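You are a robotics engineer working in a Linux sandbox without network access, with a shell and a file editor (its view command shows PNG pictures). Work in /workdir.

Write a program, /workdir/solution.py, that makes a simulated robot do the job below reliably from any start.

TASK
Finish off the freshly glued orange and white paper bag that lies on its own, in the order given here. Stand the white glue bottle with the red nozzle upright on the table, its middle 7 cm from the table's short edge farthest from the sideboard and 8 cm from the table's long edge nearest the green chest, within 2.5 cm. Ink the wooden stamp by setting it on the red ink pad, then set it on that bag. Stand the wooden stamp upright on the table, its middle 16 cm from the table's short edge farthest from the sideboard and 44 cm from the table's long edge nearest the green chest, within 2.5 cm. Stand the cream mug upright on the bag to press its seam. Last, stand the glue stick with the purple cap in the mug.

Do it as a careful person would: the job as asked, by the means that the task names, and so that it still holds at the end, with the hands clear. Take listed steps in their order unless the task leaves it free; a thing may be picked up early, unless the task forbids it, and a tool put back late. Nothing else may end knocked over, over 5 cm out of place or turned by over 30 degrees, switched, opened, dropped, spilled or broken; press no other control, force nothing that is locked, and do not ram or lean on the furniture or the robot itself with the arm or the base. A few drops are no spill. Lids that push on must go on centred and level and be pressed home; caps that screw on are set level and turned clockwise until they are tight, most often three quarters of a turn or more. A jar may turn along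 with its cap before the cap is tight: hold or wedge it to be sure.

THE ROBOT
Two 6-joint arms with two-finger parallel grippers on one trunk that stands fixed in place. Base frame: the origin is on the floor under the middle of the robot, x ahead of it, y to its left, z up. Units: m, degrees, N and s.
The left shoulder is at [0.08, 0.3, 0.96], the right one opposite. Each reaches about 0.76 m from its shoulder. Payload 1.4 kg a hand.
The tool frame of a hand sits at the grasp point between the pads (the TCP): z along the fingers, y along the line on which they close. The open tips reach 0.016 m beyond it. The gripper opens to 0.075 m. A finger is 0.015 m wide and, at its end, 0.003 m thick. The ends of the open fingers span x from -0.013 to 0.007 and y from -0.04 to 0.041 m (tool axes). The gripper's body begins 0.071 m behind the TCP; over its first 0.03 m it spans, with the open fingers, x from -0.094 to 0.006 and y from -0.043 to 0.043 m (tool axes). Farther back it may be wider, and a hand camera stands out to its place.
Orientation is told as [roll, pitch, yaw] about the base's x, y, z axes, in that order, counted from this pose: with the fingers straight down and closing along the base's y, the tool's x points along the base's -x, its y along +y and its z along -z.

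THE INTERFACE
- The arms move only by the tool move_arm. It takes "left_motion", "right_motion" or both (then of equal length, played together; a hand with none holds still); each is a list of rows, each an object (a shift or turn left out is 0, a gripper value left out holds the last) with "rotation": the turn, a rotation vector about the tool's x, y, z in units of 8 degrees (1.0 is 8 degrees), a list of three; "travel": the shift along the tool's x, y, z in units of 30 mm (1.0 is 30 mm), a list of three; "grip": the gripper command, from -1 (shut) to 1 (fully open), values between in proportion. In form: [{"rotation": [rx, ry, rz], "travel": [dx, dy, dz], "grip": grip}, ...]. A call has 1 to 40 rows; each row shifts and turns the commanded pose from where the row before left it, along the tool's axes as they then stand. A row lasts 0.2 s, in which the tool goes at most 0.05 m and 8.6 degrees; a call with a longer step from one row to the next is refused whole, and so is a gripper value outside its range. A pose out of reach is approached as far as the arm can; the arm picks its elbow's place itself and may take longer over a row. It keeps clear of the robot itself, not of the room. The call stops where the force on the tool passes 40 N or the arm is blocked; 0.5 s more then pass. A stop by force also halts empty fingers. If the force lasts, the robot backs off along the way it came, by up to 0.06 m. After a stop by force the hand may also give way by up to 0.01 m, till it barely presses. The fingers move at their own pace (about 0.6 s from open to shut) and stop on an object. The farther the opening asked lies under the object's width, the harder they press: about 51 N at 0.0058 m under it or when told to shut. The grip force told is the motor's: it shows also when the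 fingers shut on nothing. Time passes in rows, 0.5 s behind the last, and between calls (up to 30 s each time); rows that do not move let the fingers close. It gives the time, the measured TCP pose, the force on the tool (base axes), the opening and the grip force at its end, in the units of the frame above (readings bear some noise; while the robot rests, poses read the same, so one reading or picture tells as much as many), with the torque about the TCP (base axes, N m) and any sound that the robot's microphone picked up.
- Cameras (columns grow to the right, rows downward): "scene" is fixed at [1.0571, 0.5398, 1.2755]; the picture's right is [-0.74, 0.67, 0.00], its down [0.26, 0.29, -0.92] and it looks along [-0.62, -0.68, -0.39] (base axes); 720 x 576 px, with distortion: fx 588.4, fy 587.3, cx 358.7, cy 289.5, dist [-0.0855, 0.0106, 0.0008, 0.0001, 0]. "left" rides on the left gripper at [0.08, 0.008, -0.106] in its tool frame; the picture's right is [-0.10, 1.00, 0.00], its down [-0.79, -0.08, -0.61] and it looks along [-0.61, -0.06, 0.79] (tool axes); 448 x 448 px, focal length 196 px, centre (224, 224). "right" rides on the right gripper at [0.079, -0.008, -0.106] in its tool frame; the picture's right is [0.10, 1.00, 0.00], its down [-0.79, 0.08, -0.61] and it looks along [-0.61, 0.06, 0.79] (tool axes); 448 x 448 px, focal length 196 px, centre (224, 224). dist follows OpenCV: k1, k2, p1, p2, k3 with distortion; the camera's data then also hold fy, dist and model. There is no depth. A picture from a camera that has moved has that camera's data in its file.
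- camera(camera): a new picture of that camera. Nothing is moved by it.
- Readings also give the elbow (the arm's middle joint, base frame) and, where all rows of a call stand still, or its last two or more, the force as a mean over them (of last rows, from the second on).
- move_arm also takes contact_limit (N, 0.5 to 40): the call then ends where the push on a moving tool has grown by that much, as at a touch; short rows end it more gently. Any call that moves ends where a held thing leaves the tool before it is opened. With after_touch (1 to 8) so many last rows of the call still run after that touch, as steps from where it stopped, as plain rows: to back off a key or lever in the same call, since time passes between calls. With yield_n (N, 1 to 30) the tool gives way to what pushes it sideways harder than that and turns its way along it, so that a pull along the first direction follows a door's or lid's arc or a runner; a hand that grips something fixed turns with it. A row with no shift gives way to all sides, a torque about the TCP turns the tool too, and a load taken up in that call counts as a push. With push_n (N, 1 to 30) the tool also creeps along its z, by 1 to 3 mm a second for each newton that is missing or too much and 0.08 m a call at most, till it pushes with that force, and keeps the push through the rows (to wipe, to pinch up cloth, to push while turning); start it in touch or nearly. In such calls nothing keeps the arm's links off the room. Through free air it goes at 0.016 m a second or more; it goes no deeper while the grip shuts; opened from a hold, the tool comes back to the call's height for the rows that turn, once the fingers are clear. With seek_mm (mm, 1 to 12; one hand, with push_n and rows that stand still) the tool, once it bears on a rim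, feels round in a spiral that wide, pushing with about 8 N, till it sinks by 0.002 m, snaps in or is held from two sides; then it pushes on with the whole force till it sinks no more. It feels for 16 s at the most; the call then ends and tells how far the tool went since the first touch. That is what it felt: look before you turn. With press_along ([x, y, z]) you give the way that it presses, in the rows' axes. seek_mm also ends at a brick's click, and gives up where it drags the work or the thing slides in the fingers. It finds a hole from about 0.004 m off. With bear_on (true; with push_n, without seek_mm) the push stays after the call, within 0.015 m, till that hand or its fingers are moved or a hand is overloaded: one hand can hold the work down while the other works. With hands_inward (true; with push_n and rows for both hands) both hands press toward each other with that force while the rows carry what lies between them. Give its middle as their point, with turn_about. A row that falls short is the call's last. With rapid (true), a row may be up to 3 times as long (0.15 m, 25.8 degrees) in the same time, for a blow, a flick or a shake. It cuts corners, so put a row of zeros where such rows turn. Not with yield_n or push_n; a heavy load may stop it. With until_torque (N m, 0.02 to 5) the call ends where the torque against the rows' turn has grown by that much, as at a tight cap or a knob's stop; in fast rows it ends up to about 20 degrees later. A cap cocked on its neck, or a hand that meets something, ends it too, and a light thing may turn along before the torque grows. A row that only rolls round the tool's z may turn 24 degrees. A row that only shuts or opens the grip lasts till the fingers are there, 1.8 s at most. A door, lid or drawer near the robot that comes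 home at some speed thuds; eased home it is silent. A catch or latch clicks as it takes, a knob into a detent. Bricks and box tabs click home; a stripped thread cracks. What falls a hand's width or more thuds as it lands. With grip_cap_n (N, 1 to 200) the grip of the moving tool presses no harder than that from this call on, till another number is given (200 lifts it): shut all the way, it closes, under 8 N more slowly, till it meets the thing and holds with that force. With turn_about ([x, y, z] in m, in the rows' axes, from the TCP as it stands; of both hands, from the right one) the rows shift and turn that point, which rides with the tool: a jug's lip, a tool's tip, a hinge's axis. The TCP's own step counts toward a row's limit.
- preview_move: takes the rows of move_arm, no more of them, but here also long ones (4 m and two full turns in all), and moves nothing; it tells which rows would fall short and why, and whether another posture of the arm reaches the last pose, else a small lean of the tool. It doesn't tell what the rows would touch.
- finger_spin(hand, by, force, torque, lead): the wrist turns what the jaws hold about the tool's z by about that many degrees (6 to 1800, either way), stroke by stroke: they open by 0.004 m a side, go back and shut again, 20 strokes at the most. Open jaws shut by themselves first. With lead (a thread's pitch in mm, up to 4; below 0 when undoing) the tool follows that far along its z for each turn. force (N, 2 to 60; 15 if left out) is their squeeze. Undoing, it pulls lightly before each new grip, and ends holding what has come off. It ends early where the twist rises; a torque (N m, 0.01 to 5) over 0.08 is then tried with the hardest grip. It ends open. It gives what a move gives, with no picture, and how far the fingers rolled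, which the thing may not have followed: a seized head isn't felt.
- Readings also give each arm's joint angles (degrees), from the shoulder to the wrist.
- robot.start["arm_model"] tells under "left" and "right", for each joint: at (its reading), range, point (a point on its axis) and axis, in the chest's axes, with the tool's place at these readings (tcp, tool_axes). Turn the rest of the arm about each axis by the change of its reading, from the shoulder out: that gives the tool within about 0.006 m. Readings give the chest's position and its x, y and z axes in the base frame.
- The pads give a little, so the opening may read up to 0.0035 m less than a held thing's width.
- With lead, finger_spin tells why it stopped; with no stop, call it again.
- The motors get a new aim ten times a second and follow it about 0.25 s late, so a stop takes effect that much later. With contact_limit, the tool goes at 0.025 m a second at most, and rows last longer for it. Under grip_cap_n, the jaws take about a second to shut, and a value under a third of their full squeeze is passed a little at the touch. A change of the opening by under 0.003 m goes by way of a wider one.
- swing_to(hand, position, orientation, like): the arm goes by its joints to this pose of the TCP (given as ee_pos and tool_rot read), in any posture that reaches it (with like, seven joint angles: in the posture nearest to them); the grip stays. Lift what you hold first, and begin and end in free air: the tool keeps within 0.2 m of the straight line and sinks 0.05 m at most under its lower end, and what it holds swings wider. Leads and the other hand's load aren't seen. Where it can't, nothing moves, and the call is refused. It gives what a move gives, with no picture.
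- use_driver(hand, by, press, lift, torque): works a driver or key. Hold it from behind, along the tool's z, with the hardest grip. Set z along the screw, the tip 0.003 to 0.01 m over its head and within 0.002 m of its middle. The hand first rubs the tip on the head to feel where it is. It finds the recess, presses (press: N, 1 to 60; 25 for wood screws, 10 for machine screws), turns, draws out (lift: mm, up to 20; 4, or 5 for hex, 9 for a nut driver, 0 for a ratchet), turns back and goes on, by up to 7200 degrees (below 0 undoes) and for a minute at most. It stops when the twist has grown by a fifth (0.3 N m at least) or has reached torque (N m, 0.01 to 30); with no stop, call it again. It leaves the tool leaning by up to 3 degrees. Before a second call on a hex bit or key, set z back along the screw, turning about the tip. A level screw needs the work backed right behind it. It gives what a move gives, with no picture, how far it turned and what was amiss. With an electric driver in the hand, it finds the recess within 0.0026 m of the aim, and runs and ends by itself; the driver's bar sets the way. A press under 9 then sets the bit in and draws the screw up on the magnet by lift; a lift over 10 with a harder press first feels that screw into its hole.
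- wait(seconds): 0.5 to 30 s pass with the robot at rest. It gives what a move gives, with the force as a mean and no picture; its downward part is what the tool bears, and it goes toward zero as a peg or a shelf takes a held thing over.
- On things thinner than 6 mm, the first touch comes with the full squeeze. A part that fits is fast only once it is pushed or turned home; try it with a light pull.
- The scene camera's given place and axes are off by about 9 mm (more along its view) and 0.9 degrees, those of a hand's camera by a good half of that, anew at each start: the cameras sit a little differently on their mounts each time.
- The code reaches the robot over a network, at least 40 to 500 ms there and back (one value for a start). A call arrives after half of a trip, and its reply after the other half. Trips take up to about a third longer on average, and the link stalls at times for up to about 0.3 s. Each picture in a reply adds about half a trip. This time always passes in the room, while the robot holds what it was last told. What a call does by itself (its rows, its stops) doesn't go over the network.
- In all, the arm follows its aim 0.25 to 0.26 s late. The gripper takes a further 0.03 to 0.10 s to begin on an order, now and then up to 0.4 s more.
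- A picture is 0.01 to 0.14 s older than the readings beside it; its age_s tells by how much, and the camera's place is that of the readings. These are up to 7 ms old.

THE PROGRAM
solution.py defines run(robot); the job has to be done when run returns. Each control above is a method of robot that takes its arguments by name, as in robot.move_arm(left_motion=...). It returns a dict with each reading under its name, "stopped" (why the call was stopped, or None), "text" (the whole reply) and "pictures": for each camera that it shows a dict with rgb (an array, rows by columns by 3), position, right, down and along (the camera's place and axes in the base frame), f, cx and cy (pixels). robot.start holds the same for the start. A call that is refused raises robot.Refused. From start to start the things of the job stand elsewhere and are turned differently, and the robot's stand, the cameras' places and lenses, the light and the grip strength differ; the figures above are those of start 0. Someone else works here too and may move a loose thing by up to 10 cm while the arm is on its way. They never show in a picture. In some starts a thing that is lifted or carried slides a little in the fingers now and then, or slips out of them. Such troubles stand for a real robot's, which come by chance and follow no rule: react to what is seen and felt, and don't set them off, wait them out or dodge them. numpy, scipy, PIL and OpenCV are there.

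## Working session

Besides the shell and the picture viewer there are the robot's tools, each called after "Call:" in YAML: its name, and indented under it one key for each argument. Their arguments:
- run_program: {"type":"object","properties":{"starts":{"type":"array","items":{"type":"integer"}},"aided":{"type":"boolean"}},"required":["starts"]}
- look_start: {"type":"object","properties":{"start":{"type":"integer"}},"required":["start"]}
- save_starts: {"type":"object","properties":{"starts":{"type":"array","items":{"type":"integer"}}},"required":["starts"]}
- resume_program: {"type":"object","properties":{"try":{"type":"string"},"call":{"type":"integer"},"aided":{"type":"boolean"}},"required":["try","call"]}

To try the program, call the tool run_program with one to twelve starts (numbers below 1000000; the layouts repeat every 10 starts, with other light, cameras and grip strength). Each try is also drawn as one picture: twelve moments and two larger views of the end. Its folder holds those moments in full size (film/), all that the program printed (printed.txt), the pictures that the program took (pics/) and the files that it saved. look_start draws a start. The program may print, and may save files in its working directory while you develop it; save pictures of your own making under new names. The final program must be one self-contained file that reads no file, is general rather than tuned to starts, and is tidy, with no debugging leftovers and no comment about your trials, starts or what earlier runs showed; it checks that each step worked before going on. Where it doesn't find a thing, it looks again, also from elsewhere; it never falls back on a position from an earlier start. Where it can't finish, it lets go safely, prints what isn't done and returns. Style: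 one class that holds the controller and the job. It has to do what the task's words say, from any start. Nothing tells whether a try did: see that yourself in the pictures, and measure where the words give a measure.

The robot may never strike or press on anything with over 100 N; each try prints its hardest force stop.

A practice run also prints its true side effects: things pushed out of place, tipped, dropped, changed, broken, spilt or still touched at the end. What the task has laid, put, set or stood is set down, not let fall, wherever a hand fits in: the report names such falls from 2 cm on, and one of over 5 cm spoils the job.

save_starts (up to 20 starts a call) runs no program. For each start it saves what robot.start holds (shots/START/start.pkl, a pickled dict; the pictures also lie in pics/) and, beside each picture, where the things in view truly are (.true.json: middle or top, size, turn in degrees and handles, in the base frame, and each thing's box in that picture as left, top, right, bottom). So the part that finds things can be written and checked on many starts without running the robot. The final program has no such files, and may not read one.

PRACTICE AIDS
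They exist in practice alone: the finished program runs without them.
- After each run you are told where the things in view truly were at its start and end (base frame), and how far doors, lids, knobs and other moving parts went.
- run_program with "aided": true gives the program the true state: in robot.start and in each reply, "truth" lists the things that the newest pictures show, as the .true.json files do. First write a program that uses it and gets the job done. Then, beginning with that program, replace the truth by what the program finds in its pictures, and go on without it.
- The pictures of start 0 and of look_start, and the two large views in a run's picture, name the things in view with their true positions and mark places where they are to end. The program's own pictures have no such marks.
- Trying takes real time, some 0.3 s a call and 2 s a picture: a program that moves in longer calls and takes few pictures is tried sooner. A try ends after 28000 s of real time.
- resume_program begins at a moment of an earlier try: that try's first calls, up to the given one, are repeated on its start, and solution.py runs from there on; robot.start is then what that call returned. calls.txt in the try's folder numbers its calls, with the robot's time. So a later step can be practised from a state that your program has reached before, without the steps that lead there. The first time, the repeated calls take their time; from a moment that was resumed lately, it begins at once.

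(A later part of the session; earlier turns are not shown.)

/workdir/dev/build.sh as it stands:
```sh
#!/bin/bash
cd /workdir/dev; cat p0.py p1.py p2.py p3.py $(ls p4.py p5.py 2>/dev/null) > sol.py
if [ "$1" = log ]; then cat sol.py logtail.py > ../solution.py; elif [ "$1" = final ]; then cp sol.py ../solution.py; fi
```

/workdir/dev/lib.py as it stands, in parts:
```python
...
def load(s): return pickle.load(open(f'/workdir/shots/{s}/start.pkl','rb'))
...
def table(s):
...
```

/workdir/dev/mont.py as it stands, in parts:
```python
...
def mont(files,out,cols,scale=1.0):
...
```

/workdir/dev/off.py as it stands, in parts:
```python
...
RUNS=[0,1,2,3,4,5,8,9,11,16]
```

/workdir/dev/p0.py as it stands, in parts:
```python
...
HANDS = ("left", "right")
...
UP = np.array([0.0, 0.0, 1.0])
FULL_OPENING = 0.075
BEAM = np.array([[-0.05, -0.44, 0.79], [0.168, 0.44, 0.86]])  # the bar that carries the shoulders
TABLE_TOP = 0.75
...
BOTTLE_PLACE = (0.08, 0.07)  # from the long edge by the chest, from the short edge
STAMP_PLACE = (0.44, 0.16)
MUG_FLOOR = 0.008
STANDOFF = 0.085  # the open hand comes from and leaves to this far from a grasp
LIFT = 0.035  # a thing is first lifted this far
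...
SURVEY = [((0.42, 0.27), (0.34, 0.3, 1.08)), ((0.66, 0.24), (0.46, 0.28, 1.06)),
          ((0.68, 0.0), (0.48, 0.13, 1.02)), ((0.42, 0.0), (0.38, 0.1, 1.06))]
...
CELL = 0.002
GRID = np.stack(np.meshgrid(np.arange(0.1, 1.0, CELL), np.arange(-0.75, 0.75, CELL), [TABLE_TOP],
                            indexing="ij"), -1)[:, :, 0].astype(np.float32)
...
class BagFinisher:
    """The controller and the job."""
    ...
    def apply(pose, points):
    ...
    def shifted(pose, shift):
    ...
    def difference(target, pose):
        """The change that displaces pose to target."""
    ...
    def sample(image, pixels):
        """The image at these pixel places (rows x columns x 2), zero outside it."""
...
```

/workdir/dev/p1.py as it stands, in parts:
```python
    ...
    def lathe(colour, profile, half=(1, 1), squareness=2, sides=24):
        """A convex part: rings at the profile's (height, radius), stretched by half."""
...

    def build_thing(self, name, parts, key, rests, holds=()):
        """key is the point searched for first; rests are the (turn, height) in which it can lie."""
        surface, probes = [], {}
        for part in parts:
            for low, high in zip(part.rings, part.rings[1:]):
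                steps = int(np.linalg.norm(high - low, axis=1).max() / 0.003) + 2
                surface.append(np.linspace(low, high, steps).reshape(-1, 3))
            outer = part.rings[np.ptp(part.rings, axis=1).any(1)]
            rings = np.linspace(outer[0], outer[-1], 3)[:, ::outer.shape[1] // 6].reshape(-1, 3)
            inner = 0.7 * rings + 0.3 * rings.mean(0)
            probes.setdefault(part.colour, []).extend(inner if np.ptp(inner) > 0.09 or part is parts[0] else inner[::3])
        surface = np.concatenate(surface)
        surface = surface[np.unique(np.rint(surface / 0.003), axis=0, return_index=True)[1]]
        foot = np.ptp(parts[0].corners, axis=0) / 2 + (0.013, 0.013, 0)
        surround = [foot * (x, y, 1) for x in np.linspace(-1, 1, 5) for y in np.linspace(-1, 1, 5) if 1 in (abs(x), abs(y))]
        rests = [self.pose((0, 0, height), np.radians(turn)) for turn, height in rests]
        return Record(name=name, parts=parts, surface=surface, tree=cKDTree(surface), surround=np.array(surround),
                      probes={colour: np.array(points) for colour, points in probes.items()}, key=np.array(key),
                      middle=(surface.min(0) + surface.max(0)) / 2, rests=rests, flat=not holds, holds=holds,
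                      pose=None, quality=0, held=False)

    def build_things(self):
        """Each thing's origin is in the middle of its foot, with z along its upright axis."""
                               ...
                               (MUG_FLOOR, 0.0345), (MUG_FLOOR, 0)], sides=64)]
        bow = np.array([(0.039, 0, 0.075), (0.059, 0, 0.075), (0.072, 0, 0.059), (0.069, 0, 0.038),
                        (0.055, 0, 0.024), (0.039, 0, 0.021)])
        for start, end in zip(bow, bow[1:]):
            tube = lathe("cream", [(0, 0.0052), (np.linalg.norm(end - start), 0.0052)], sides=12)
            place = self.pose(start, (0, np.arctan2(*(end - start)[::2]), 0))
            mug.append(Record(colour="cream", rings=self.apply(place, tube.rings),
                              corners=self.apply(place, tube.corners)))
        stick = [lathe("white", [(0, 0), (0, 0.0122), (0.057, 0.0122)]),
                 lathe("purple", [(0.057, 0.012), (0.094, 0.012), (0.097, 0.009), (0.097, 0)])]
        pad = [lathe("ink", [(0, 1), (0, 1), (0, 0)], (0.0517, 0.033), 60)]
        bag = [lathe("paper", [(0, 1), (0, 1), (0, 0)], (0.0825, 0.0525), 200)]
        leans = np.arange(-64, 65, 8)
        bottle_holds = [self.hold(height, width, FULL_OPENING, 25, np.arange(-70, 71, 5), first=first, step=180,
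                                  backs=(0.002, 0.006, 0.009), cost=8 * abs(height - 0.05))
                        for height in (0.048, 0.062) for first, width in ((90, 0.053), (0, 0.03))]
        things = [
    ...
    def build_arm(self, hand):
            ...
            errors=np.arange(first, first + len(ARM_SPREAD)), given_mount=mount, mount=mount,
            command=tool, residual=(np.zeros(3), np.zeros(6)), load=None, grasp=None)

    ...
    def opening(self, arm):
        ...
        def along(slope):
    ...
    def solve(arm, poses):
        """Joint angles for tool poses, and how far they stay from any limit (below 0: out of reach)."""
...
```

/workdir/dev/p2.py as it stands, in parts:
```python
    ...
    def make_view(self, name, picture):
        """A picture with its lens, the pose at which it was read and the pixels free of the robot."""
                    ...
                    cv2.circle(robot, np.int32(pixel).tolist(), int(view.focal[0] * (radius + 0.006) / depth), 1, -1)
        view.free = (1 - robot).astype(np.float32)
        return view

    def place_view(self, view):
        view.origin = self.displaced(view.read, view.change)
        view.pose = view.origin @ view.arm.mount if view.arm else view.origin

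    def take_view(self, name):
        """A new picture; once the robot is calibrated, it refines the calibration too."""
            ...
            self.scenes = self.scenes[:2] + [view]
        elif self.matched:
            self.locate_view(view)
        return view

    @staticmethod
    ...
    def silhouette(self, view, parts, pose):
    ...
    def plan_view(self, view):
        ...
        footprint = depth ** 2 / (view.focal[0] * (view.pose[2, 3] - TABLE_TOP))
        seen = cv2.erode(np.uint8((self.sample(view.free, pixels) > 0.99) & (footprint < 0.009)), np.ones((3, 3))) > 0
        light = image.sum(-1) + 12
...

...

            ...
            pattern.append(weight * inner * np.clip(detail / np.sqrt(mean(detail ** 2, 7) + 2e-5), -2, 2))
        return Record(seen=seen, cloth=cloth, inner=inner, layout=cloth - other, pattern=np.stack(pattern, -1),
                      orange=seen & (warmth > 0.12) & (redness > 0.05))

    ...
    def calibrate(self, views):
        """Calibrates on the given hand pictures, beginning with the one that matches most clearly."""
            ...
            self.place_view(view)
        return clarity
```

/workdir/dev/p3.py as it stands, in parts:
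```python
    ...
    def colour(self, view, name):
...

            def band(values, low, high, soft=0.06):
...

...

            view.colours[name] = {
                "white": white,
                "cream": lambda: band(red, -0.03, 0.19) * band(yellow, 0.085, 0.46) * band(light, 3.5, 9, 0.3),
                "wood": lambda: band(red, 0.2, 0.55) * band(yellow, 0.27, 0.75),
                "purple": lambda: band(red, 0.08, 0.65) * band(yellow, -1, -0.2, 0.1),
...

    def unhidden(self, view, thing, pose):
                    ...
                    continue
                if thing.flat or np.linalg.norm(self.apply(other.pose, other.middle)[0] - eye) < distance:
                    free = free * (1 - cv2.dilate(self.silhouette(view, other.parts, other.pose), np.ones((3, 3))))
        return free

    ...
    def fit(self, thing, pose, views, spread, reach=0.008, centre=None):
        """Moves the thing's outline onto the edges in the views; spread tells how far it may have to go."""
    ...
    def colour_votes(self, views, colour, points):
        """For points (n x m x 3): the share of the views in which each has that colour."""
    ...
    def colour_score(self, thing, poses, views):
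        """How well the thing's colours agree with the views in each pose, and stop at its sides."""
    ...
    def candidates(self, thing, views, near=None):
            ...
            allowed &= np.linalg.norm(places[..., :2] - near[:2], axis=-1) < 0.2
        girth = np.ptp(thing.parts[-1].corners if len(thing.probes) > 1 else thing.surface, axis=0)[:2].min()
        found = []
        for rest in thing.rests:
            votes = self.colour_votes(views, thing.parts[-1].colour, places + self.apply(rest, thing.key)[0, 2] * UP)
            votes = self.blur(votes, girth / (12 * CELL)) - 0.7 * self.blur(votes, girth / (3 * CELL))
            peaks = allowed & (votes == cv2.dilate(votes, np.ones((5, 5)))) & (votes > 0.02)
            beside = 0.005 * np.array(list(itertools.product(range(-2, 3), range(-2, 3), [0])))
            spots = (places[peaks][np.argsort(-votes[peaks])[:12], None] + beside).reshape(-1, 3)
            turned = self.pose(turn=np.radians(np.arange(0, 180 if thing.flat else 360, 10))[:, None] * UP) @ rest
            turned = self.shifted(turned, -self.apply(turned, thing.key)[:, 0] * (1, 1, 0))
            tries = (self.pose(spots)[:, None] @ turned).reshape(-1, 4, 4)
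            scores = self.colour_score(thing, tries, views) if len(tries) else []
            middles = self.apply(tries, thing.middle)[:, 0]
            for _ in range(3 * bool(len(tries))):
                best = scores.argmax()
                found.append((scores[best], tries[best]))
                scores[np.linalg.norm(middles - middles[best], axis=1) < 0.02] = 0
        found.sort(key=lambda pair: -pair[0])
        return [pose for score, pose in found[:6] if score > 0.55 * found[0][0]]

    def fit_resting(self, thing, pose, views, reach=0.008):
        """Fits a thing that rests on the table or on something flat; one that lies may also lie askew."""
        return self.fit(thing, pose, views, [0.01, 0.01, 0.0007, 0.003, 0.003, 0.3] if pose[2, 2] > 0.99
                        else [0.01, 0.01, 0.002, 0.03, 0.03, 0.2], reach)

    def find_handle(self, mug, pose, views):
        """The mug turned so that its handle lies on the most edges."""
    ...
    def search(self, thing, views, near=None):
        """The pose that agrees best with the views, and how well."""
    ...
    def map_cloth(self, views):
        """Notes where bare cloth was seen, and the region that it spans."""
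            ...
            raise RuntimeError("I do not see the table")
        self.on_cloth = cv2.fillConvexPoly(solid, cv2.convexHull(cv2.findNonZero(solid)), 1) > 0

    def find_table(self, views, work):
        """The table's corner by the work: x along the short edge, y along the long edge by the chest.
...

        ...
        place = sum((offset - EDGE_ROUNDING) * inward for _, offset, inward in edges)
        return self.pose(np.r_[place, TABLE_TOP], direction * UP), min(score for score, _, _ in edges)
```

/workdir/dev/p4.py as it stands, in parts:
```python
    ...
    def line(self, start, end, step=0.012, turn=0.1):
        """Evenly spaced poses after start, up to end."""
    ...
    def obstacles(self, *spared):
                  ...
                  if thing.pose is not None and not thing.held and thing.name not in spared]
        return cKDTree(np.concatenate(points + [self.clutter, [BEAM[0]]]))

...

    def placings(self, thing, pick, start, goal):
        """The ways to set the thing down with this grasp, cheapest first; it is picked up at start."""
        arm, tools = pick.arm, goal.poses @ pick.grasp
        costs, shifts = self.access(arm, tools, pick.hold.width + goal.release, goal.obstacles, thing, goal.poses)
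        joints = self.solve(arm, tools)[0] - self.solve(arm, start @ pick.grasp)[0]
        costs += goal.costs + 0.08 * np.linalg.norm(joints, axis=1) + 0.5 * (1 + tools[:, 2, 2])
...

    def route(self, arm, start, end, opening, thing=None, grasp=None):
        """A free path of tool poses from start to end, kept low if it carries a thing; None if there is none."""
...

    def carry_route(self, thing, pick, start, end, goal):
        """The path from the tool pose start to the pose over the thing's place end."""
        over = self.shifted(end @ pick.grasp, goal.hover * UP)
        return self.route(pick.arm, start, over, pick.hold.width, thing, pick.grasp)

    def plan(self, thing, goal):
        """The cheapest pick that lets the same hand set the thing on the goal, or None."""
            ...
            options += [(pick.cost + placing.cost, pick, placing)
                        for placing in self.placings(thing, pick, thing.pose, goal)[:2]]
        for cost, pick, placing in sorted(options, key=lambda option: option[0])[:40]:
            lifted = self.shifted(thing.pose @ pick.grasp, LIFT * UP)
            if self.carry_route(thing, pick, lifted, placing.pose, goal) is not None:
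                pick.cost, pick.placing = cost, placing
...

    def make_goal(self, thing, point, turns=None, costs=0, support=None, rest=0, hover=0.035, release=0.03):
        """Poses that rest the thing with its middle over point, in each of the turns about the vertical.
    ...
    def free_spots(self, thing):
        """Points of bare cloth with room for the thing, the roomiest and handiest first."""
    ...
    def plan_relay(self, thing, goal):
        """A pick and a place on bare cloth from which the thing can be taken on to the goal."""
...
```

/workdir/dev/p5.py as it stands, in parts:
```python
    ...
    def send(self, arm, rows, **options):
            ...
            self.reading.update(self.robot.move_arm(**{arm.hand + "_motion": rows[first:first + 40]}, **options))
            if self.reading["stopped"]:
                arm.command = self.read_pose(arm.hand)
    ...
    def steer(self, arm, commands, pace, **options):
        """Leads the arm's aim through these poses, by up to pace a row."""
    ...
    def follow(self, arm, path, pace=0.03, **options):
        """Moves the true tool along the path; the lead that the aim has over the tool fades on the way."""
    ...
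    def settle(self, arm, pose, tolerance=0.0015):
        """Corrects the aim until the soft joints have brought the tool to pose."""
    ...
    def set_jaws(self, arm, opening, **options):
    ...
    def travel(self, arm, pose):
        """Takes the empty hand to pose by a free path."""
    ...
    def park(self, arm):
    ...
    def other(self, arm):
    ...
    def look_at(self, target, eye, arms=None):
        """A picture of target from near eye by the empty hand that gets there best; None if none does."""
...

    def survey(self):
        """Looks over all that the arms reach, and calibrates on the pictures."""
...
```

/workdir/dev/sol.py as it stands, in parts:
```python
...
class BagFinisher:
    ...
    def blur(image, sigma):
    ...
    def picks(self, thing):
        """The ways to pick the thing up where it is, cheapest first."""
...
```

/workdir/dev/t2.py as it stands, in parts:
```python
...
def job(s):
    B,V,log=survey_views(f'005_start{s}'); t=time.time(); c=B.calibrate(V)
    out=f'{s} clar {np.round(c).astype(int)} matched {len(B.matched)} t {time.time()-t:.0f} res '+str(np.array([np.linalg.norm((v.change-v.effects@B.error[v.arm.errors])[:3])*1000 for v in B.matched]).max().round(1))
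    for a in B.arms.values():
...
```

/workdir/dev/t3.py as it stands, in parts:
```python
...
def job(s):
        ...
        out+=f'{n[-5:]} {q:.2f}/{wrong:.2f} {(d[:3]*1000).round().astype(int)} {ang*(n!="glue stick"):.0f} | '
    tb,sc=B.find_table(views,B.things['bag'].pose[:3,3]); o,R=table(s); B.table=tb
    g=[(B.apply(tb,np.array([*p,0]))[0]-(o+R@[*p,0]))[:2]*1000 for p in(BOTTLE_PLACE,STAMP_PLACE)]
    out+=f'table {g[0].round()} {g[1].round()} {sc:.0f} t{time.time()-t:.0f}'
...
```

```bash
cd /workdir/dev; python - <<'E'
s=open('p5.py').read()
a=s.index('    def survey(self):')
s=s[:a]+'''    def look_around(self, point):
        """A picture of point from some other side."""
        offset = self.random.normal(size=3) * (0.07, 0.1, 0)
        views = [self.look_at(point, point + offset + (-0.08 - 0.5 * max(point[0] - 0.5, 0), 0, 0.29))]
        return [view for view in views if view]

    def observe(self, arm):
        return [self.take_view(arm.hand), self.take_view("scene")]

    def find(self, thing, views, near=None):
        """Finds the thing in the views, or else by looking again from elsewhere."""
        for attempt in range(8):
            pose, quality = self.search(thing, views, near if attempt < 4 else None)
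            if quality > thing.sure * (1 - 0.03 * attempt):
                thing.pose = pose
                return
            if pose is not None and attempt % 2 == (near is not None):
                point = self.apply(pose, thing.middle)[0]
            elif near is not None and attempt < 4:
                point = near
            else:
                spots = GRID[self.on_cloth & (np.linalg.norm(GRID[..., :2], axis=-1) < 0.75)]
                point = spots[self.random.integers(len(spots))].astype(float)
            views = views + self.look_around(np.r_[point[:2], TABLE_TOP + 0.02])
        raise RuntimeError(f"I cannot find the {thing.name}")

    def survey(self):
        """Looks over all that the arms reach, calibrates on the pictures and finds the things and the table."""
        self.scenes = [self.make_view("scene", self.robot.start["pictures"]["scene"])]
        views = [self.make_view(hand, self.robot.start["pictures"][hand]) for hand in HANDS]
        for arm in self.arms.values():
            side = np.array([1, np.sign(arm.base[1]), 1])
            views += [self.look_at(side * (*target, TABLE_TOP), side * eye, [arm]) for target, eye in SURVEY]
        self.park(arm)
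        views = [view for view in views if view]
        scene = self.take_view("scene")
        self.calibrate(views)
        views.append(scene)
        self.map_cloth(views)
        for thing in self.things.values():
            self.find(thing, views)
        self.table = self.find_table(views, self.things["bag"].pose[:3, 3])
        self.map_clutter()

    def track(self, thing, views):
        """Updates a resting thing from new pictures; False if it is neither where it was nor seen nearby."""
        pose, quality = self.fit_resting(thing, thing.pose, views)
        if quality is None:
            return True
        if quality < thing.sure:
            elsewhere, better = self.search(thing, views, thing.pose[:3, 3])
            if better > max(1.3 * quality, 0.85 * thing.sure):
                pose, quality = elsewhere, better
        if quality > 0.65 * thing.sure:
            thing.pose = pose
        return quality > 0.65 * thing.sure

    def review(self, views, *needed):
        """Updates all resting things, and looks for the needed ones if they are gone. True if nothing moved."""
        still = True
        for thing in self.things.values():
            if not thing.held:
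                before = thing.pose
                if not self.track(thing, views) and thing.name in needed:
                    self.find(thing, views, before[:3, 3])
                    still = False
                still &= self.gap(thing, before) < 0.012
        return still

    def gap(self, thing, pose):
        """How far the thing's surface lies from where it would be at pose."""
        return thing.tree.query(self.apply(np.linalg.inv(pose) @ thing.pose, thing.surface[::20]))[0].max()

    def check_load(self, arm, views):
        """Measures how the thing sits between the fingers; False if it is not there."""
        thing, tool = arm.load, views[0].origin
        best, quality = None, 0
        for swing in (0, 0.3, -0.3, 0.65, -0.65):
            if quality < thing.sure:
                start = tool @ self.pose(turn=(0, swing, 0)) @ np.linalg.inv(arm.grasp)
                pose, agreement = self.fit(thing, start, views, [0.006] * 3 + [0.1] * 3, 0.012)
                if (agreement or 0) > 1.1 * quality:
                    best, quality = pose, agreement
        if quality > 0.6 * thing.sure:
            thing.pose, arm.grasp = best, np.linalg.inv(best) @ tool
        return self.gripping(arm)

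    # ------------------------------------------------------------------ picking and placing

    def gripping(self, arm):
        return self.opening(arm) > max(0.0012, arm.hold.width - 0.02)

    def withdraw(self, arm, shift):
        """Moves the tool straight by shift, or as much of it as the arm reaches."""
        path = self.line(self.tool(arm), self.shifted(self.tool(arm), shift))
        reachable = np.cumprod(self.solve(arm, path)[1] > 0.01) > 0
        return reachable.any() and self.follow(arm, path[reachable], 0.02)

    def let_go(self, arm, opening):
        self.set_jaws(arm, opening)
        arm.load.held, arm.load = False, None

    def recover(self, arm):
        """After the thing has slipped out: gets the hand clear and finds the thing again."""
        thing = arm.load
        arm.load.held, arm.load = False, None
        self.withdraw(arm, 0.07 * UP - 0.04 * self.tool(arm)[:3, 2])
        self.set_jaws(arm, FULL_OPENING)
        near, thing.pose = self.apply(thing.pose, thing.middle)[0], None
        self.find(thing, self.observe(arm) + self.look_around(np.r_[near[:2], TABLE_TOP]), near)

    def pick_up(self, thing, pick):
        """Picks the thing up as planned; False if it has moved or did not come along."""
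        arm, hold = pick.arm, pick.hold
        self.park(self.other(arm))
        self.set_jaws(arm, hold.opening)
        if not self.travel(arm, self.shifted(thing.pose @ pick.grasp, pick.shift)):
            self.withdraw(arm, 0.05 * UP)
            return False
        if not self.review(self.observe(arm), thing.name):
            return False
        planned = thing.pose
        for share in (0.4, 0):
            target = self.shifted(thing.pose @ pick.grasp, share * pick.shift)
            arrived = self.follow(arm, self.line(self.tool(arm), target), 0.015) and self.settle(arm, target)
            if not arrived or not self.track(thing, self.observe(arm)) or self.gap(thing, planned) > 0.01:
                self.withdraw(arm, (1 - share) * pick.shift)
                return False
        self.settle(arm, thing.pose @ pick.grasp, 0.0025)
        self.set_jaws(arm, 0, grip_cap_n=hold.force)
        arm.load, arm.hold, arm.grasp, thing.held = thing, hold, np.linalg.inv(thing.pose) @ self.tool(arm), True
        if not self.gripping(arm):
            self.let_go(arm, hold.opening)
            self.withdraw(arm, pick.shift)
            return False
        self.withdraw(arm, LIFT * UP)
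        if not (self.gripping(arm) and self.check_load(arm, self.observe(arm))):
            self.recover(arm)
            return False
        return True

    def carry(self, arm, aim):
        """Brings the load over the goal that aim() gives; the placing, or None if there is none or it is lost."""
        thing = arm.load
        for _ in range(5):
            goal, start = aim(), self.tool(arm)
            paths = ((placing, self.carry_route(thing, arm, arm.grasp, start, placing.pose, goal))
                     for placing in self.placings(thing, arm, arm.hold, arm.grasp, thing.pose, goal)[:6])
            placing, path = next((pair for pair in paths if pair[1] is not None), (None, None))
            if path is None:
                return None
            arrived = self.follow(arm, path, 0.025) and self.settle(arm, path[-1], 0.004)
            grasp, views = arm.grasp, self.observe(arm)
            if not (self.gripping(arm) and self.check_load(arm, views)):
                return None
            self.review(views)
            slid = self.difference(arm.grasp, grasp)
            moved = aim().point - goal.point
            if arrived and np.linalg.norm(moved) < 0.012 and np.linalg.norm(slid[3:]) < 0.1:
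                placing.pose, placing.release = self.shifted(placing.pose, moved), goal.release
                return placing
        return None

    def set_down(self, arm, placing):
        """Lowers the load until it bears on its place, lets go and clears the hand; False if it is lost."""
        thing = arm.load
        for height in (0.012, 0.004):
            target = self.shifted(placing.pose @ arm.grasp, height * UP)
            self.follow(arm, self.line(self.tool(arm), target), 0.012)
            self.settle(arm, target)
            if not self.gripping(arm) or (height > 0.01 and not self.check_load(arm, self.observe(arm))):
                return False
        for _ in range(3):
            high = thing.pose[2, 3] - placing.pose[2, 3]
            if high > -0.0005:
                self.steer(arm, [self.shifted(arm.command, -min(high + 0.002, 0.006) * UP)], 0.004)
        self.let_go(arm, arm.hold.width + placing.release)
        thing.pose = placing.pose
        self.withdraw(arm, placing.shift)
        return True

    def put(self, thing, aim, tolerance):
        """Stands the thing on the goal that aim() gives, and tries again until that is seen to hold."""
        for _ in range(9):
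            pick, relay = self.plan(thing, aim()), None
            if pick is None:
                pick, relay = self.plan_relay(thing, aim())
            arm = pick.arm
            if not self.pick_up(thing, pick):
                continue
            placing = self.carry(arm, (lambda: relay) if relay else aim)
            if placing is None and self.gripping(arm):
                placing = self.carry_aside(arm)
            if placing is None or not self.set_down(arm, placing):
                self.recover(arm)
                continue
            self.review(self.observe(arm), thing.name)
            if self.stands_at(thing, aim().point, tolerance):
                return
        raise RuntimeError(f"I cannot get the {thing.name} to its place")

    def carry_aside(self, arm):
        """Brings a load that cannot reach its goal over some free cloth."""
        thing = arm.load
        for rest, spot in itertools.product(range(len(thing.rests)), self.free_spots(thing)):
            placing = self.carry(arm, lambda: self.make_goal(thing, spot, rest=rest))
            if placing or not self.gripping(arm):
                return placing
        raise RuntimeError(f"I find no place to put the {thing.name} down")

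    @staticmethod
    def stands_at(thing, point, tolerance):
        return thing.pose[2, 2] > 0.85 and np.linalg.norm(thing.pose[:2, 3] - point[:2]) < tolerance

    # ------------------------------------------------------------------ the job

    def on_the_table(self, thing, place):
        return self.make_goal(thing, self.apply(self.table, np.array([*place, 0]))[0])

    def on_the_pad(self, stamp):
        pad = self.things["ink pad"].pose
        askew = np.radians(np.arange(-50, 51, 10))
        turns = np.arctan2(pad[1, 0], pad[0, 0]) + np.r_[askew, askew + np.pi]
        return self.make_goal(stamp, pad[:3, 3], turns, 2.5 * np.r_[askew, askew] ** 2, "ink pad")

    def on_the_bag(self, thing):
        return self.make_goal(thing, self.things["bag"].pose[:3, 3], support="bag")

    def in_the_mug(self, stick):
        floor = self.things["mug"].pose[:3, 3] + MUG_FLOOR * UP
        return self.make_goal(stick, floor, support="mug", hover=0.11, release=0.02)

    def run(self):
        stick, bottle, stamp, mug = (self.things[name] for name in ("glue stick", "glue bottle", "stamp", "mug"))
        steps = [
            ("stand the glue bottle at its place", bottle, lambda: self.on_the_table(bottle, BOTTLE_PLACE), 0.013),
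            ("ink the stamp", stamp, lambda: self.on_the_pad(stamp), 0.015),
            ("stamp the bag", stamp, lambda: self.on_the_bag(stamp), 0.02),
            ("stand the stamp at its place", stamp, lambda: self.on_the_table(stamp, STAMP_PLACE), 0.013),
            ("stand the mug on the bag", mug, lambda: self.on_the_bag(mug), 0.015),
            ("stand the glue stick in the mug", stick, lambda: self.in_the_mug(stick), 0.03)]
        try:
            self.survey()
            while steps:
                self.put(*steps[0][1:])
                steps.pop(0)
            for arm in self.arms.values():
                self.park(arm)
        except RuntimeError as trouble:
            print(f"{trouble}. Not done: {'; '.join(step[0] for step in steps)}.")


def run(robot):
    BagFinisher(robot).run()
'''
s=s.replace('''            if self.reading["stopped"]:''','''            if arm.load:
                arm.load.pose = self.tool(arm) @ np.linalg.inv(arm.grasp)
            if self.reading["stopped"]:''')
open('p5.py','w').write(s)

s=open('p4.py').read()
s=s.replace('def placings(self, thing, pick, start, goal):','def placings(self, thing, arm, hold, grasp, start, goal):')
s=s.replace('arm, tools = pick.arm, goal.poses @ pick.grasp','tools = goal.poses @ grasp').replace('pick.hold.width + goal.release','hold.width + goal.release').replace('start @ pick.grasp)[0]','start @ grasp)[0]')
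s=s.replace('''def carry_route(self, thing, pick, start, end, goal):''','''def carry_route(self, thing, arm, grasp, start, end, goal):''').replace('''        over = self.shifted(end @ pick.grasp, goal.hover * UP)
        return self.route(pick.arm, start, over, pick.hold.width, thing, pick.grasp)''','''        return self.route(arm, start, self.shifted(end @ grasp, goal.hover * UP), thing.holds[0].width, thing, grasp)''')
s=s.replace('self.placings(thing, pick, thing.pose, goal)','self.placings(thing, pick.arm, pick.hold, pick.grasp, thing.pose, goal)').replace('self.carry_route(thing, pick, lifted,','self.carry_route(thing, pick.arm, pick.grasp, lifted,')
s=s.replace('''        return cKDTree(np.concatenate(points + [self.clutter, [BEAM[0]]]))''','''        return cKDTree(np.concatenate(points + [self.clutter, BEAM]))''')
open('p4.py','w').write(s)

s=open('p3.py').read()
s=s.replace('''                "white": white,
''','''                "white": white,
                "pale": lambda: band(red, -0.12, 0.16) * band(yellow, -0.17, 0.5) * band(light, 3.6, 9, 0.6),
''')
s=s.replace('''        return self.pose(np.r_[place, TABLE_TOP], direction * UP), min(score for score, _, _ in edges)
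''','''        return self.pose(np.r_[place, TABLE_TOP], direction * UP)

    def map_clutter(self):
        """Takes whatever covers the cloth, apart from the job's things, to be a low obstacle."""
        covered = self.on_cloth & (self.apply(np.linalg.inv(self.table), GRID)[..., :2] > 0.02).all(-1) & ~self.cloth
        for thing in self.things.values():
            cells = (self.apply(thing.pose, thing.surface) - GRID[0, 0])[:, 1::-1] / CELL
            footprint = cv2.fillConvexPoly(np.zeros(covered.shape, np.uint8), cv2.convexHull(np.int32(cells)), 1)
            covered &= cv2.dilate(footprint, np.ones((11, 11))) == 0
        covered = cv2.morphologyEx(np.uint8(covered), cv2.MORPH_OPEN, np.ones((9, 9)))
        inner = cv2.erode(covered, np.ones((7, 7)))[::3, ::3] > 0
        self.clutter = np.concatenate([GRID[::3, ::3][inner] + height * UP for height in (0.008, CLUTTER_HEIGHT)])
''')
s=s.replace('''                if thing.flat or np.linalg.norm(self.apply(other.pose, other.middle)[0] - eye) < distance:
                    free = free * (1 - cv2.dilate(self.silhouette(view, other.parts, other.pose), np.ones((3, 3))))
''','''                inside = other.name == "mug" and np.linalg.norm(pose[:3, 3] - other.pose[:3, 3]) < 0.035
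                holding = thing.name == "mug" and np.linalg.norm(pose[:3, 3] - other.pose[:3, 3]) < 0.035
                nearer = np.linalg.norm(self.apply(other.pose, other.middle)[0] - eye) < distance
                if thing.flat or inside or (nearer and not holding):
                    cover = cv2.dilate(self.silhouette(view, other.parts, other.pose), np.ones((3, 3)))
                    if inside and not thing.flat:
                        cover &= 1 - self.silhouette(view, [Record(corners=other.parts[0].rings[4])], other.pose)
                    free = free * (1 - cover)
''')
open('p3.py','w').write(s)

s=open('p1.py').read()
s=s.replace('def build_thing(self, name, parts, key, rests, holds=()):\n        """key is the point searched for first; rests are the (turn, height) in which it can lie."""','''def build_thing(self, name, parts, sure, key, rests, holds=()):
        """sure is the agreement with pictures that counts as found, key the point that is searched for
        first, and rests are the (turn, height) in which the thing can rest."""''')
s=s.replace('pose=None, quality=0, held=False','sure=sure, pose=None, held=False')
for n,v in (('stick',.4),('bottle',.5),('stamp',.55),('mug',.65),('pad',.78),('bag',.8)):
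    s=s.replace(f'", {n}, (0, 0,',f'", {n}, {v}, (0, 0,')
s=s.replace('stick = [lathe("white"','stick = [lathe("pale"').replace('load=None, grasp=None','load=None, hold=None, grasp=None')
open('p1.py','w').write(s)
s=open('p0.py').read()
s=s.replace('MUG_FLOOR = 0.008\n','MUG_FLOOR = 0.009\nCLUTTER_HEIGHT = 0.025  # taken for all else that lies on the cloth\n')
open('p0.py','w').write(s)
s=open('p2.py').read()
s=s.replace('''        view.free = (1 - robot).astype(np.float32)
''','''        view.free = (1 - robot).astype(np.float32)
        for thing in self.things.values():
            if thing.pose is not None and not thing.flat:
                robot |= cv2.dilate(self.silhouette(view, thing.parts, thing.pose), np.ones((7, 7)))
        view.bare = 1 - robot
''').replace('(self.sample(view.free, pixels) > 0.99) & (footprint','(self.sample(np.float32(view.bare), pixels) > 0.99) & (footprint')
s=s.replace('''        elif self.matched:
''','''        elif self.matched:
            for old in self.matched:
                old.colours = {}
''').replace('''        return clarity
''','').replace(''', pattern=np.stack(pattern, -1),
                      orange=seen & (warmth > 0.12) & (redness > 0.05))''',', pattern=np.stack(pattern, -1))')
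open('p2.py','w').write(s)
s=open('t2.py').read().replace("c=B.calibrate(V)","B.calibrate(V)").replace(" clar {np.round(c).astype(int)}",""); open('t2.py','w').write(s)
s=open('t3.py').read().replace("tb,sc=B.find_table","sc=0; tb=B.find_table").replace("B.table=tb\n","B.table=tb; B.map_clutter()\n"); open('t3.py','w').write(s)
E
./build.sh; export OMP_NUM_THREADS=1 OPENBLAS_NUM_THREADS=1; timeout 250 python t2.py >/dev/null; timeout 300 python t3.py | sed 's/\[[^]]*\]//g'
```

```text
0: stick 0.59/0.09  -0 | ottle 0.80/0.26  1 | stamp 0.83/0.45  0 | mug 0.89/0.76  -2 | k pad 0.97/0.40  -1 | bag 0.98/0.30  -1 | table   0 t17
1: stick 0.80/0.00  -0 | ottle 0.86/0.15  0 | stamp 0.73/0.60  -4 | mug 0.83/0.30  -2 | k pad 0.78/0.00  -1 | bag 0.98/0.24  -0 | table   0 t16
2: stick 0.63/0.00  0 | ottle 0.81/0.15  1 | stamp 0.72/0.33  -1 | mug 0.90/0.32  2 | k pad 0.92/0.55  -0 | bag 1.00/0.56  -1 | table   0 t18
3: stick 0.83/0.21  0 | ottle 0.75/0.31  1 | stamp 0.73/0.39  0 | mug 0.87/0.79  -0 | k pad 0.92/0.00  -0 | bag 0.98/0.60  -0 | table   0 t17
4: stick 0.77/0.17  0 | ottle 0.79/0.27  1 | stamp 0.71/0.38  -1 | mug 0.89/0.86  2 | k pad 0.96/0.51  -1 | bag 1.00/0.58  -1 | table   0 t18
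5: stick 0.66/0.00  -0 | ottle 0.86/0.20  1 | stamp 0.81/0.39  -2 | mug 0.91/0.48  2 | k pad 0.91/0.57  -1 | bag 0.99/0.62  -1 | table   0 t17
8: stick 0.77/0.31  0 | ottle 0.66/0.24  2 | stamp 0.72/0.26  1 | mug 0.86/0.80  1 | k pad 0.85/0.34  1 | bag 0.98/0.55  1 | table   0 t18
9: stick 0.71/0.12  0 | ottle 0.68/0.26  1 | stamp 0.61/0.24  -1 | mug 0.80/0.67  -1 | k pad 0.91/0.61  -0 | bag 0.95/0.56  -0 | table   0 t18
11: stick 0.84/0.00  0 | ottle 0.83/0.15  1 | stamp 0.63/0.24  -4 | mug 0.94/0.22  4 | k pad 0.86/0.00  -1 | bag 0.98/0.50  -0 | table   0 t18
16: stick 0.74/0.00  0 | ottle 0.78/0.19  1 | stamp 0.74/0.41  1 | mug 0.93/0.82  -2 | k pad 0.92/0.59  0 | bag 0.61/0.61  83 | table   0 t17
```

```bash
cd /workdir/dev; export OMP_NUM_THREADS=1; cat > t6.py <<'E'
from off import *
ims=[]
for s in (0,1,8,9,16,5):
    B,V=pickle.load(open(f'/tmp/found{s}.pkl','rb'))
    im=np.zeros(GRID.shape,np.uint8); im[B.on_cloth]=60; im[B.cloth]=(0,140,0)
    for p in ((B.clutter-GRID[0,0])/CELL).astype(int): im[p[0],p[1]]=(0,0,255)
    for th in B.things.values():
        for p in ((B.apply(th.pose,th.surface)-GRID[0,0])/CELL).astype(int): im[min(p[0],449),min(p[1],749)]=255
    ims.append(im[:420,120:])
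mont(ims,'a.png',3,.8)
E
python t6.py
```

```text
(no output)
```

View /workdir/dev/a.png

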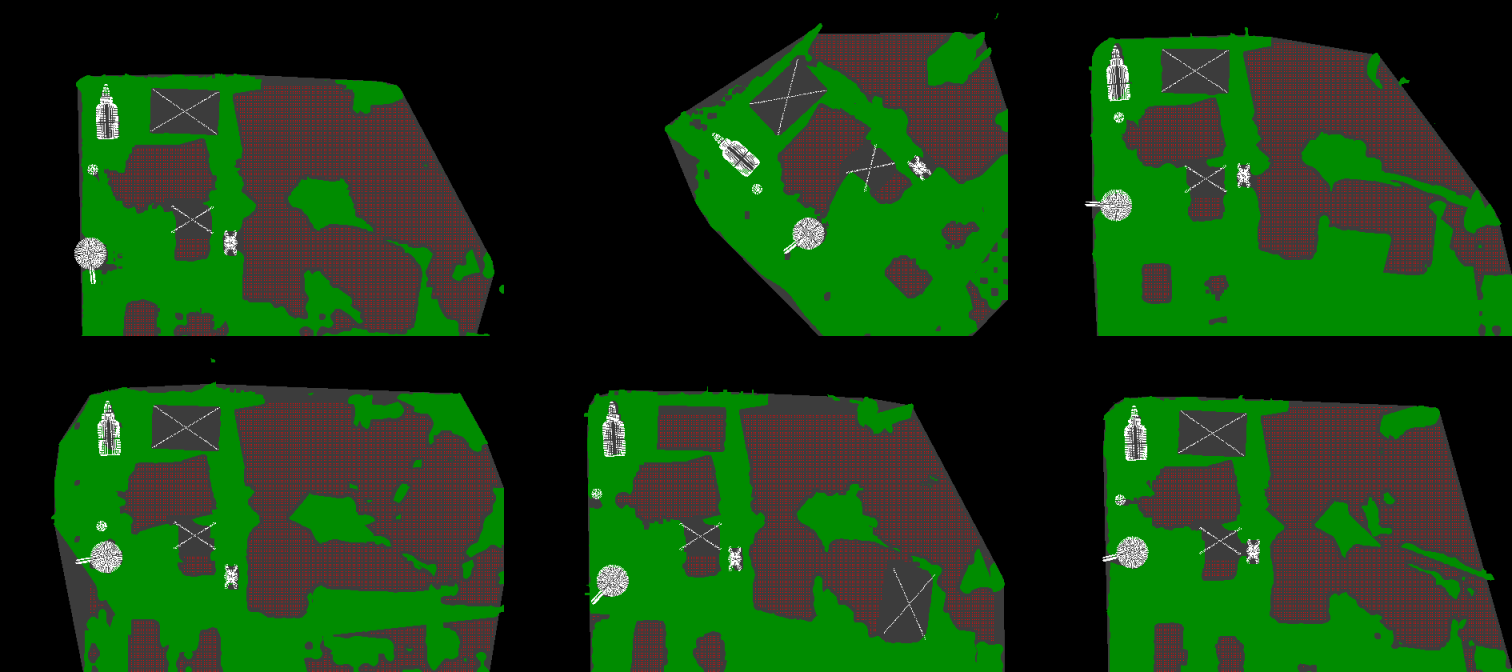

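```bash
cd /workdir/dev; python - <<'E'
s=open('p3.py').read()
a=s.index('        girth = np.ptp('); b=s.index('    def fit_resting')
s=s[:a]+'''        girth = np.ptp(thing.parts[-1].corners if len(thing.probes) > 1 else thing.surface, axis=0)[:2].min()
        beside = max(0.005, girth / 7) * np.array(list(itertools.product(range(-2, 3), range(-2, 3), [0])))

        def best_tries(rest, spots, turns, count):
            turned = self.pose(turn=turns[:, None] * UP) @ rest
            turned = self.shifted(turned, -self.apply(turned, thing.key)[:, 0] * (1, 1, 0))
            tries = (self.pose(spots.reshape(-1, 1, 3)) @ turned).reshape(-1, 4, 4)
            scores, middles = self.colour_score(thing, tries, views), self.apply(tries, thing.middle)[:, 0]
            for _ in range(count):
                best = scores.argmax()
                yield scores[best], tries[best], spots.reshape(-1, 3)[best // len(turns)], turns[best % len(turns)]
                scores[np.linalg.norm(middles - middles[best], axis=1) < max(0.02, girth / 2)] = 0

        found, turns = [], np.radians(np.arange(0, 180 if thing.flat else 360, 12))
        for rest in thing.rests:
            votes = self.colour_votes(views, thing.parts[-1].colour, places + self.apply(rest, thing.key)[0, 2] * UP)
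            votes = self.blur(votes, girth / (12 * CELL)) - 0.7 * self.blur(votes, girth / (3 * CELL))
            peaks = allowed & (votes == cv2.dilate(votes, np.ones((5, 5)))) & (votes > 0.02)
            if peaks.any():
                spots = places[peaks][np.argsort(-votes[peaks])[:14], None] + beside
                for _, _, spot, turn in best_tries(rest, spots, turns, 4):
                    found += best_tries(rest, spot + 0.4 * beside, turn + np.radians([-8, -4, 0, 4, 8]), 1)
        found.sort(key=lambda entry: -entry[0])
        return [pose for score, pose, _, _ in found[:5] if score > 0.6 * found[0][0]]

'''+s[b:]
s=s.replace('''        self.on_cloth = cv2.fillConvexPoly(solid, cv2.convexHull(cv2.findNonZero(solid)), 1) > 0
''','''        bounds = cv2.fillConvexPoly(solid, cv2.convexHull(cv2.findNonZero(solid)), 1)
        self.on_cloth = cv2.dilate(bounds, np.ones((21, 21))) > 0
''')
open('p3.py','w').write(s)
E
./build.sh; export OMP_NUM_THREADS=1 OPENBLAS_NUM_THREADS=1; timeout 300 python t3.py | sed 's/\[[^]]*\]//g'; cat > t7.py <<'E'
from off import *
import multiprocessing as mp
cv2.setNumThreads(1)
def desc(B,arm,P):
    z=P[:3,2]; q,sl=B.solve(arm,P); return f'lean{np.degrees(np.arccos(-z[2])):.0f}@{np.degrees(np.arctan2(z[1],z[0])):.0f} j6={np.degrees(q[5]):.0f} sl{sl:.2f}'
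def job(s):
    B,V=pickle.load(open(f'/tmp/found{s}.pkl','rb')); new=B.build_things()
    for n in new: new[n].pose=B.things[n].pose
    B.things=T=new; out=f'== {s}'
    for n,aim in (('glue bottle',lambda t:B.on_the_table(t,BOTTLE_PLACE)),('stamp',B.on_the_pad),('stamp',B.on_the_bag),('stamp',lambda t:B.on_the_table(t,STAMP_PLACE)),('mug',B.on_the_bag),('glue stick',B.in_the_mug)):
        th=T[n]
        for _ in range(2):
            t=time.time(); p=B.plan(th,aim(th)); relay=None
            if p is None:
                try: p,relay=B.plan_relay(th,aim(th))
                except RuntimeError as e: out+=f'\n {n} FAIL picks {len(B.picks(th))}'; th.pose=aim(th).poses[0]; break
            out+=f'\n {n[-5:]} {p.arm.hand[0]} c{p.cost:.1f} h{p.grasp[2,3]*1000:.0f} '+desc(B,p.arm,th.pose@p.grasp)+' > '+desc(B,p.arm,p.placing.pose@p.grasp)+f' t{time.time()-t:.0f}'+(' RELAY' if relay else '')
            th.pose=p.placing.pose
            if not relay: break
    return out
if __name__=='__main__':
    with mp.Pool(2) as p:
        for o in p.imap(job,[int(a) for a in sys.argv[1:]] or RUNS): print(o,flush=True)
E
timeout 250 python t7.py 0 1 8 9
```

```text
0: stick 0.59/0.00  -0 | ottle 0.80/0.00  1 | stamp 0.83/0.52  0 | mug 0.89/0.23  -2 | k pad 0.97/0.68  -1 | bag 0.98/0.53  -1 | table   0 t18
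1: stick 0.80/0.00  0 | ottle 0.86/0.23  0 | stamp 0.73/0.61  -4 | mug 0.83/0.28  3 | k pad 0.78/0.68  -1 | bag 0.98/0.61  -0 | table   0 t16
2: stick 0.63/0.00  0 | ottle 0.81/0.14  1 | stamp 0.72/0.42  0 | mug 0.90/0.49  2 | k pad 0.92/0.46  -0 | bag 1.00/0.67  -1 | table   0 t17
3: stick 0.82/0.20  0 | ottle 0.75/0.30  1 | stamp 0.73/0.30  0 | mug 0.87/0.82  -0 | k pad 0.92/0.61  -0 | bag 0.98/0.61  -0 | table   0 t16
4: stick 0.77/0.17  0 | ottle 0.80/0.23  1 | stamp 0.71/0.38  -1 | mug 0.88/0.86  2 | k pad 0.95/0.51  -1 | bag 1.00/0.67  -1 | table   0 t19
5: stick 0.66/0.00  -0 | ottle 0.87/0.16  1 | stamp 0.81/0.43  -2 | mug 0.91/0.48  2 | k pad 0.91/0.47  -1 | bag 0.99/0.61  -1 | table   0 t16
8: stick 0.77/0.42  -0 | ottle 0.66/0.27  2 | stamp 0.72/0.34  1 | mug 0.86/0.32  1 | k pad 0.85/0.30  1 | bag 0.98/0.53  1 | table   0 t17
9: stick 0.72/0.12  0 | ottle 0.68/0.19  1 | stamp 0.61/0.50  -1 | mug 0.80/0.31  -1 | k pad 0.91/0.00  -0 | bag 0.95/0.49  -0 | table   0 t17
11: stick 0.84/0.00  0 | ottle 0.83/0.24  1 | stamp 0.63/0.31  -4 | mug 0.94/0.37  4 | k pad 0.86/0.00  -1 | bag 0.98/0.46  -0 | table   0 t15
16: stick 0.74/0.00  -0 | ottle 0.78/0.14  1 | stamp 0.74/0.41  1 | mug 0.94/0.27  -2 | k pad 0.93/0.59  0 | bag 0.97/0.71  0 | table   0 t16
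== 0
 ottle r c1.9 h54 lean44@1 j6=7 sl0.40 > lean45@75 j6=84 sl0.60 t0
 stamp l c3.9 h66 lean56@0 j6=14 sl0.10 > lean56@-61 j6=-23 sl0.07 t0
 stamp r c1.3 h62 lean48@29 j6=-4 sl0.18 > lean48@90 j6=-53 sl0.64 t1
 stamp r c2.3 h66 lean56@60 j6=-18 sl0.57 > lean56@30 j6=-12 sl0.14 t7
 mug r c2.9 h82 lean48@21 j6=-13 sl0.08 > lean48@90 j6=-50 sl0.70 t1
 stick r c2.1 h93 lean16@-6 j6=9 sl0.35 > lean16@30 j6=8 sl0.48 t8
== 1
 ottle r c2.1 h54 lean45@46 j6=-7 sl0.42 > lean45@105 j6=103 sl0.26 t0
 stamp l c0.5 h61 lean24@41 j6=14 sl0.32 > lean24@-46 j6=-59 sl0.35 t1
 stamp l c0.3 h61 lean8@-61 j6=98 sl0.32 > lean8@-120 j6=68 sl0.63 t1
 stamp l c1.0 h61 lean40@-75 j6=-63 sl0.63 > lean40@-0 j6=-6 sl0.23 t4
 mug l c1.6 h82 lean40@13 j6=12 sl0.17 > lean40@-60 j6=-49 sl0.67 t1
 stick l c2.5 h92 lean32@-34 j6=-14 sl0.32 > lean32@-45 j6=-27 sl0.60 t4
== 8
 glue bottle FAIL picks 0
 stamp l c1.0 h61 lean40@31 j6=56 sl0.31 > lean40@-59 j6=-24 sl0.28 t1
 stamp r c0.7 h61 lean32@31 j6=-1 sl0.26 > lean32@75 j6=-25 sl0.69 t1
 stamp r c1.2 h61 lean40@105 j6=-60 sl0.72 > lean40@-15 j6=28 sl0.24 t5
 mug r c1.0 h82 lean32@27 j6=-16 sl0.31 > lean32@75 j6=-20 sl0.64 t1
 stick r c2.0 h93 lean8@88 j6=-73 sl0.57 > lean8@135 j6=-82 sl0.57 t11
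== 9
 ottle r c2.0 h54 lean44@3 j6=9 sl0.22 > lean45@75 j6=79 sl0.57 t0
 stamp l c2.4 h62 lean56@-1 j6=13 sl0.10 > lean56@-70 j6=-31 sl0.22 t0
 stamp r c1.0 h61 lean40@35 j6=-7 sl0.23 > lean40@75 j6=-31 sl0.73 t1
 stamp r c1.8 h66 lean48@60 j6=-15 sl0.52 > lean48@-15 j6=24 sl0.18 t8
 mug r c1.3 h82 lean40@24 j6=-14 sl0.29 > lean40@75 j6=-26 sl0.66 t1
 stick r c2.3 h92 lean24@14 j6=-9 sl0.30 > lean24@60 j6=-17 sl0.62 t5
```

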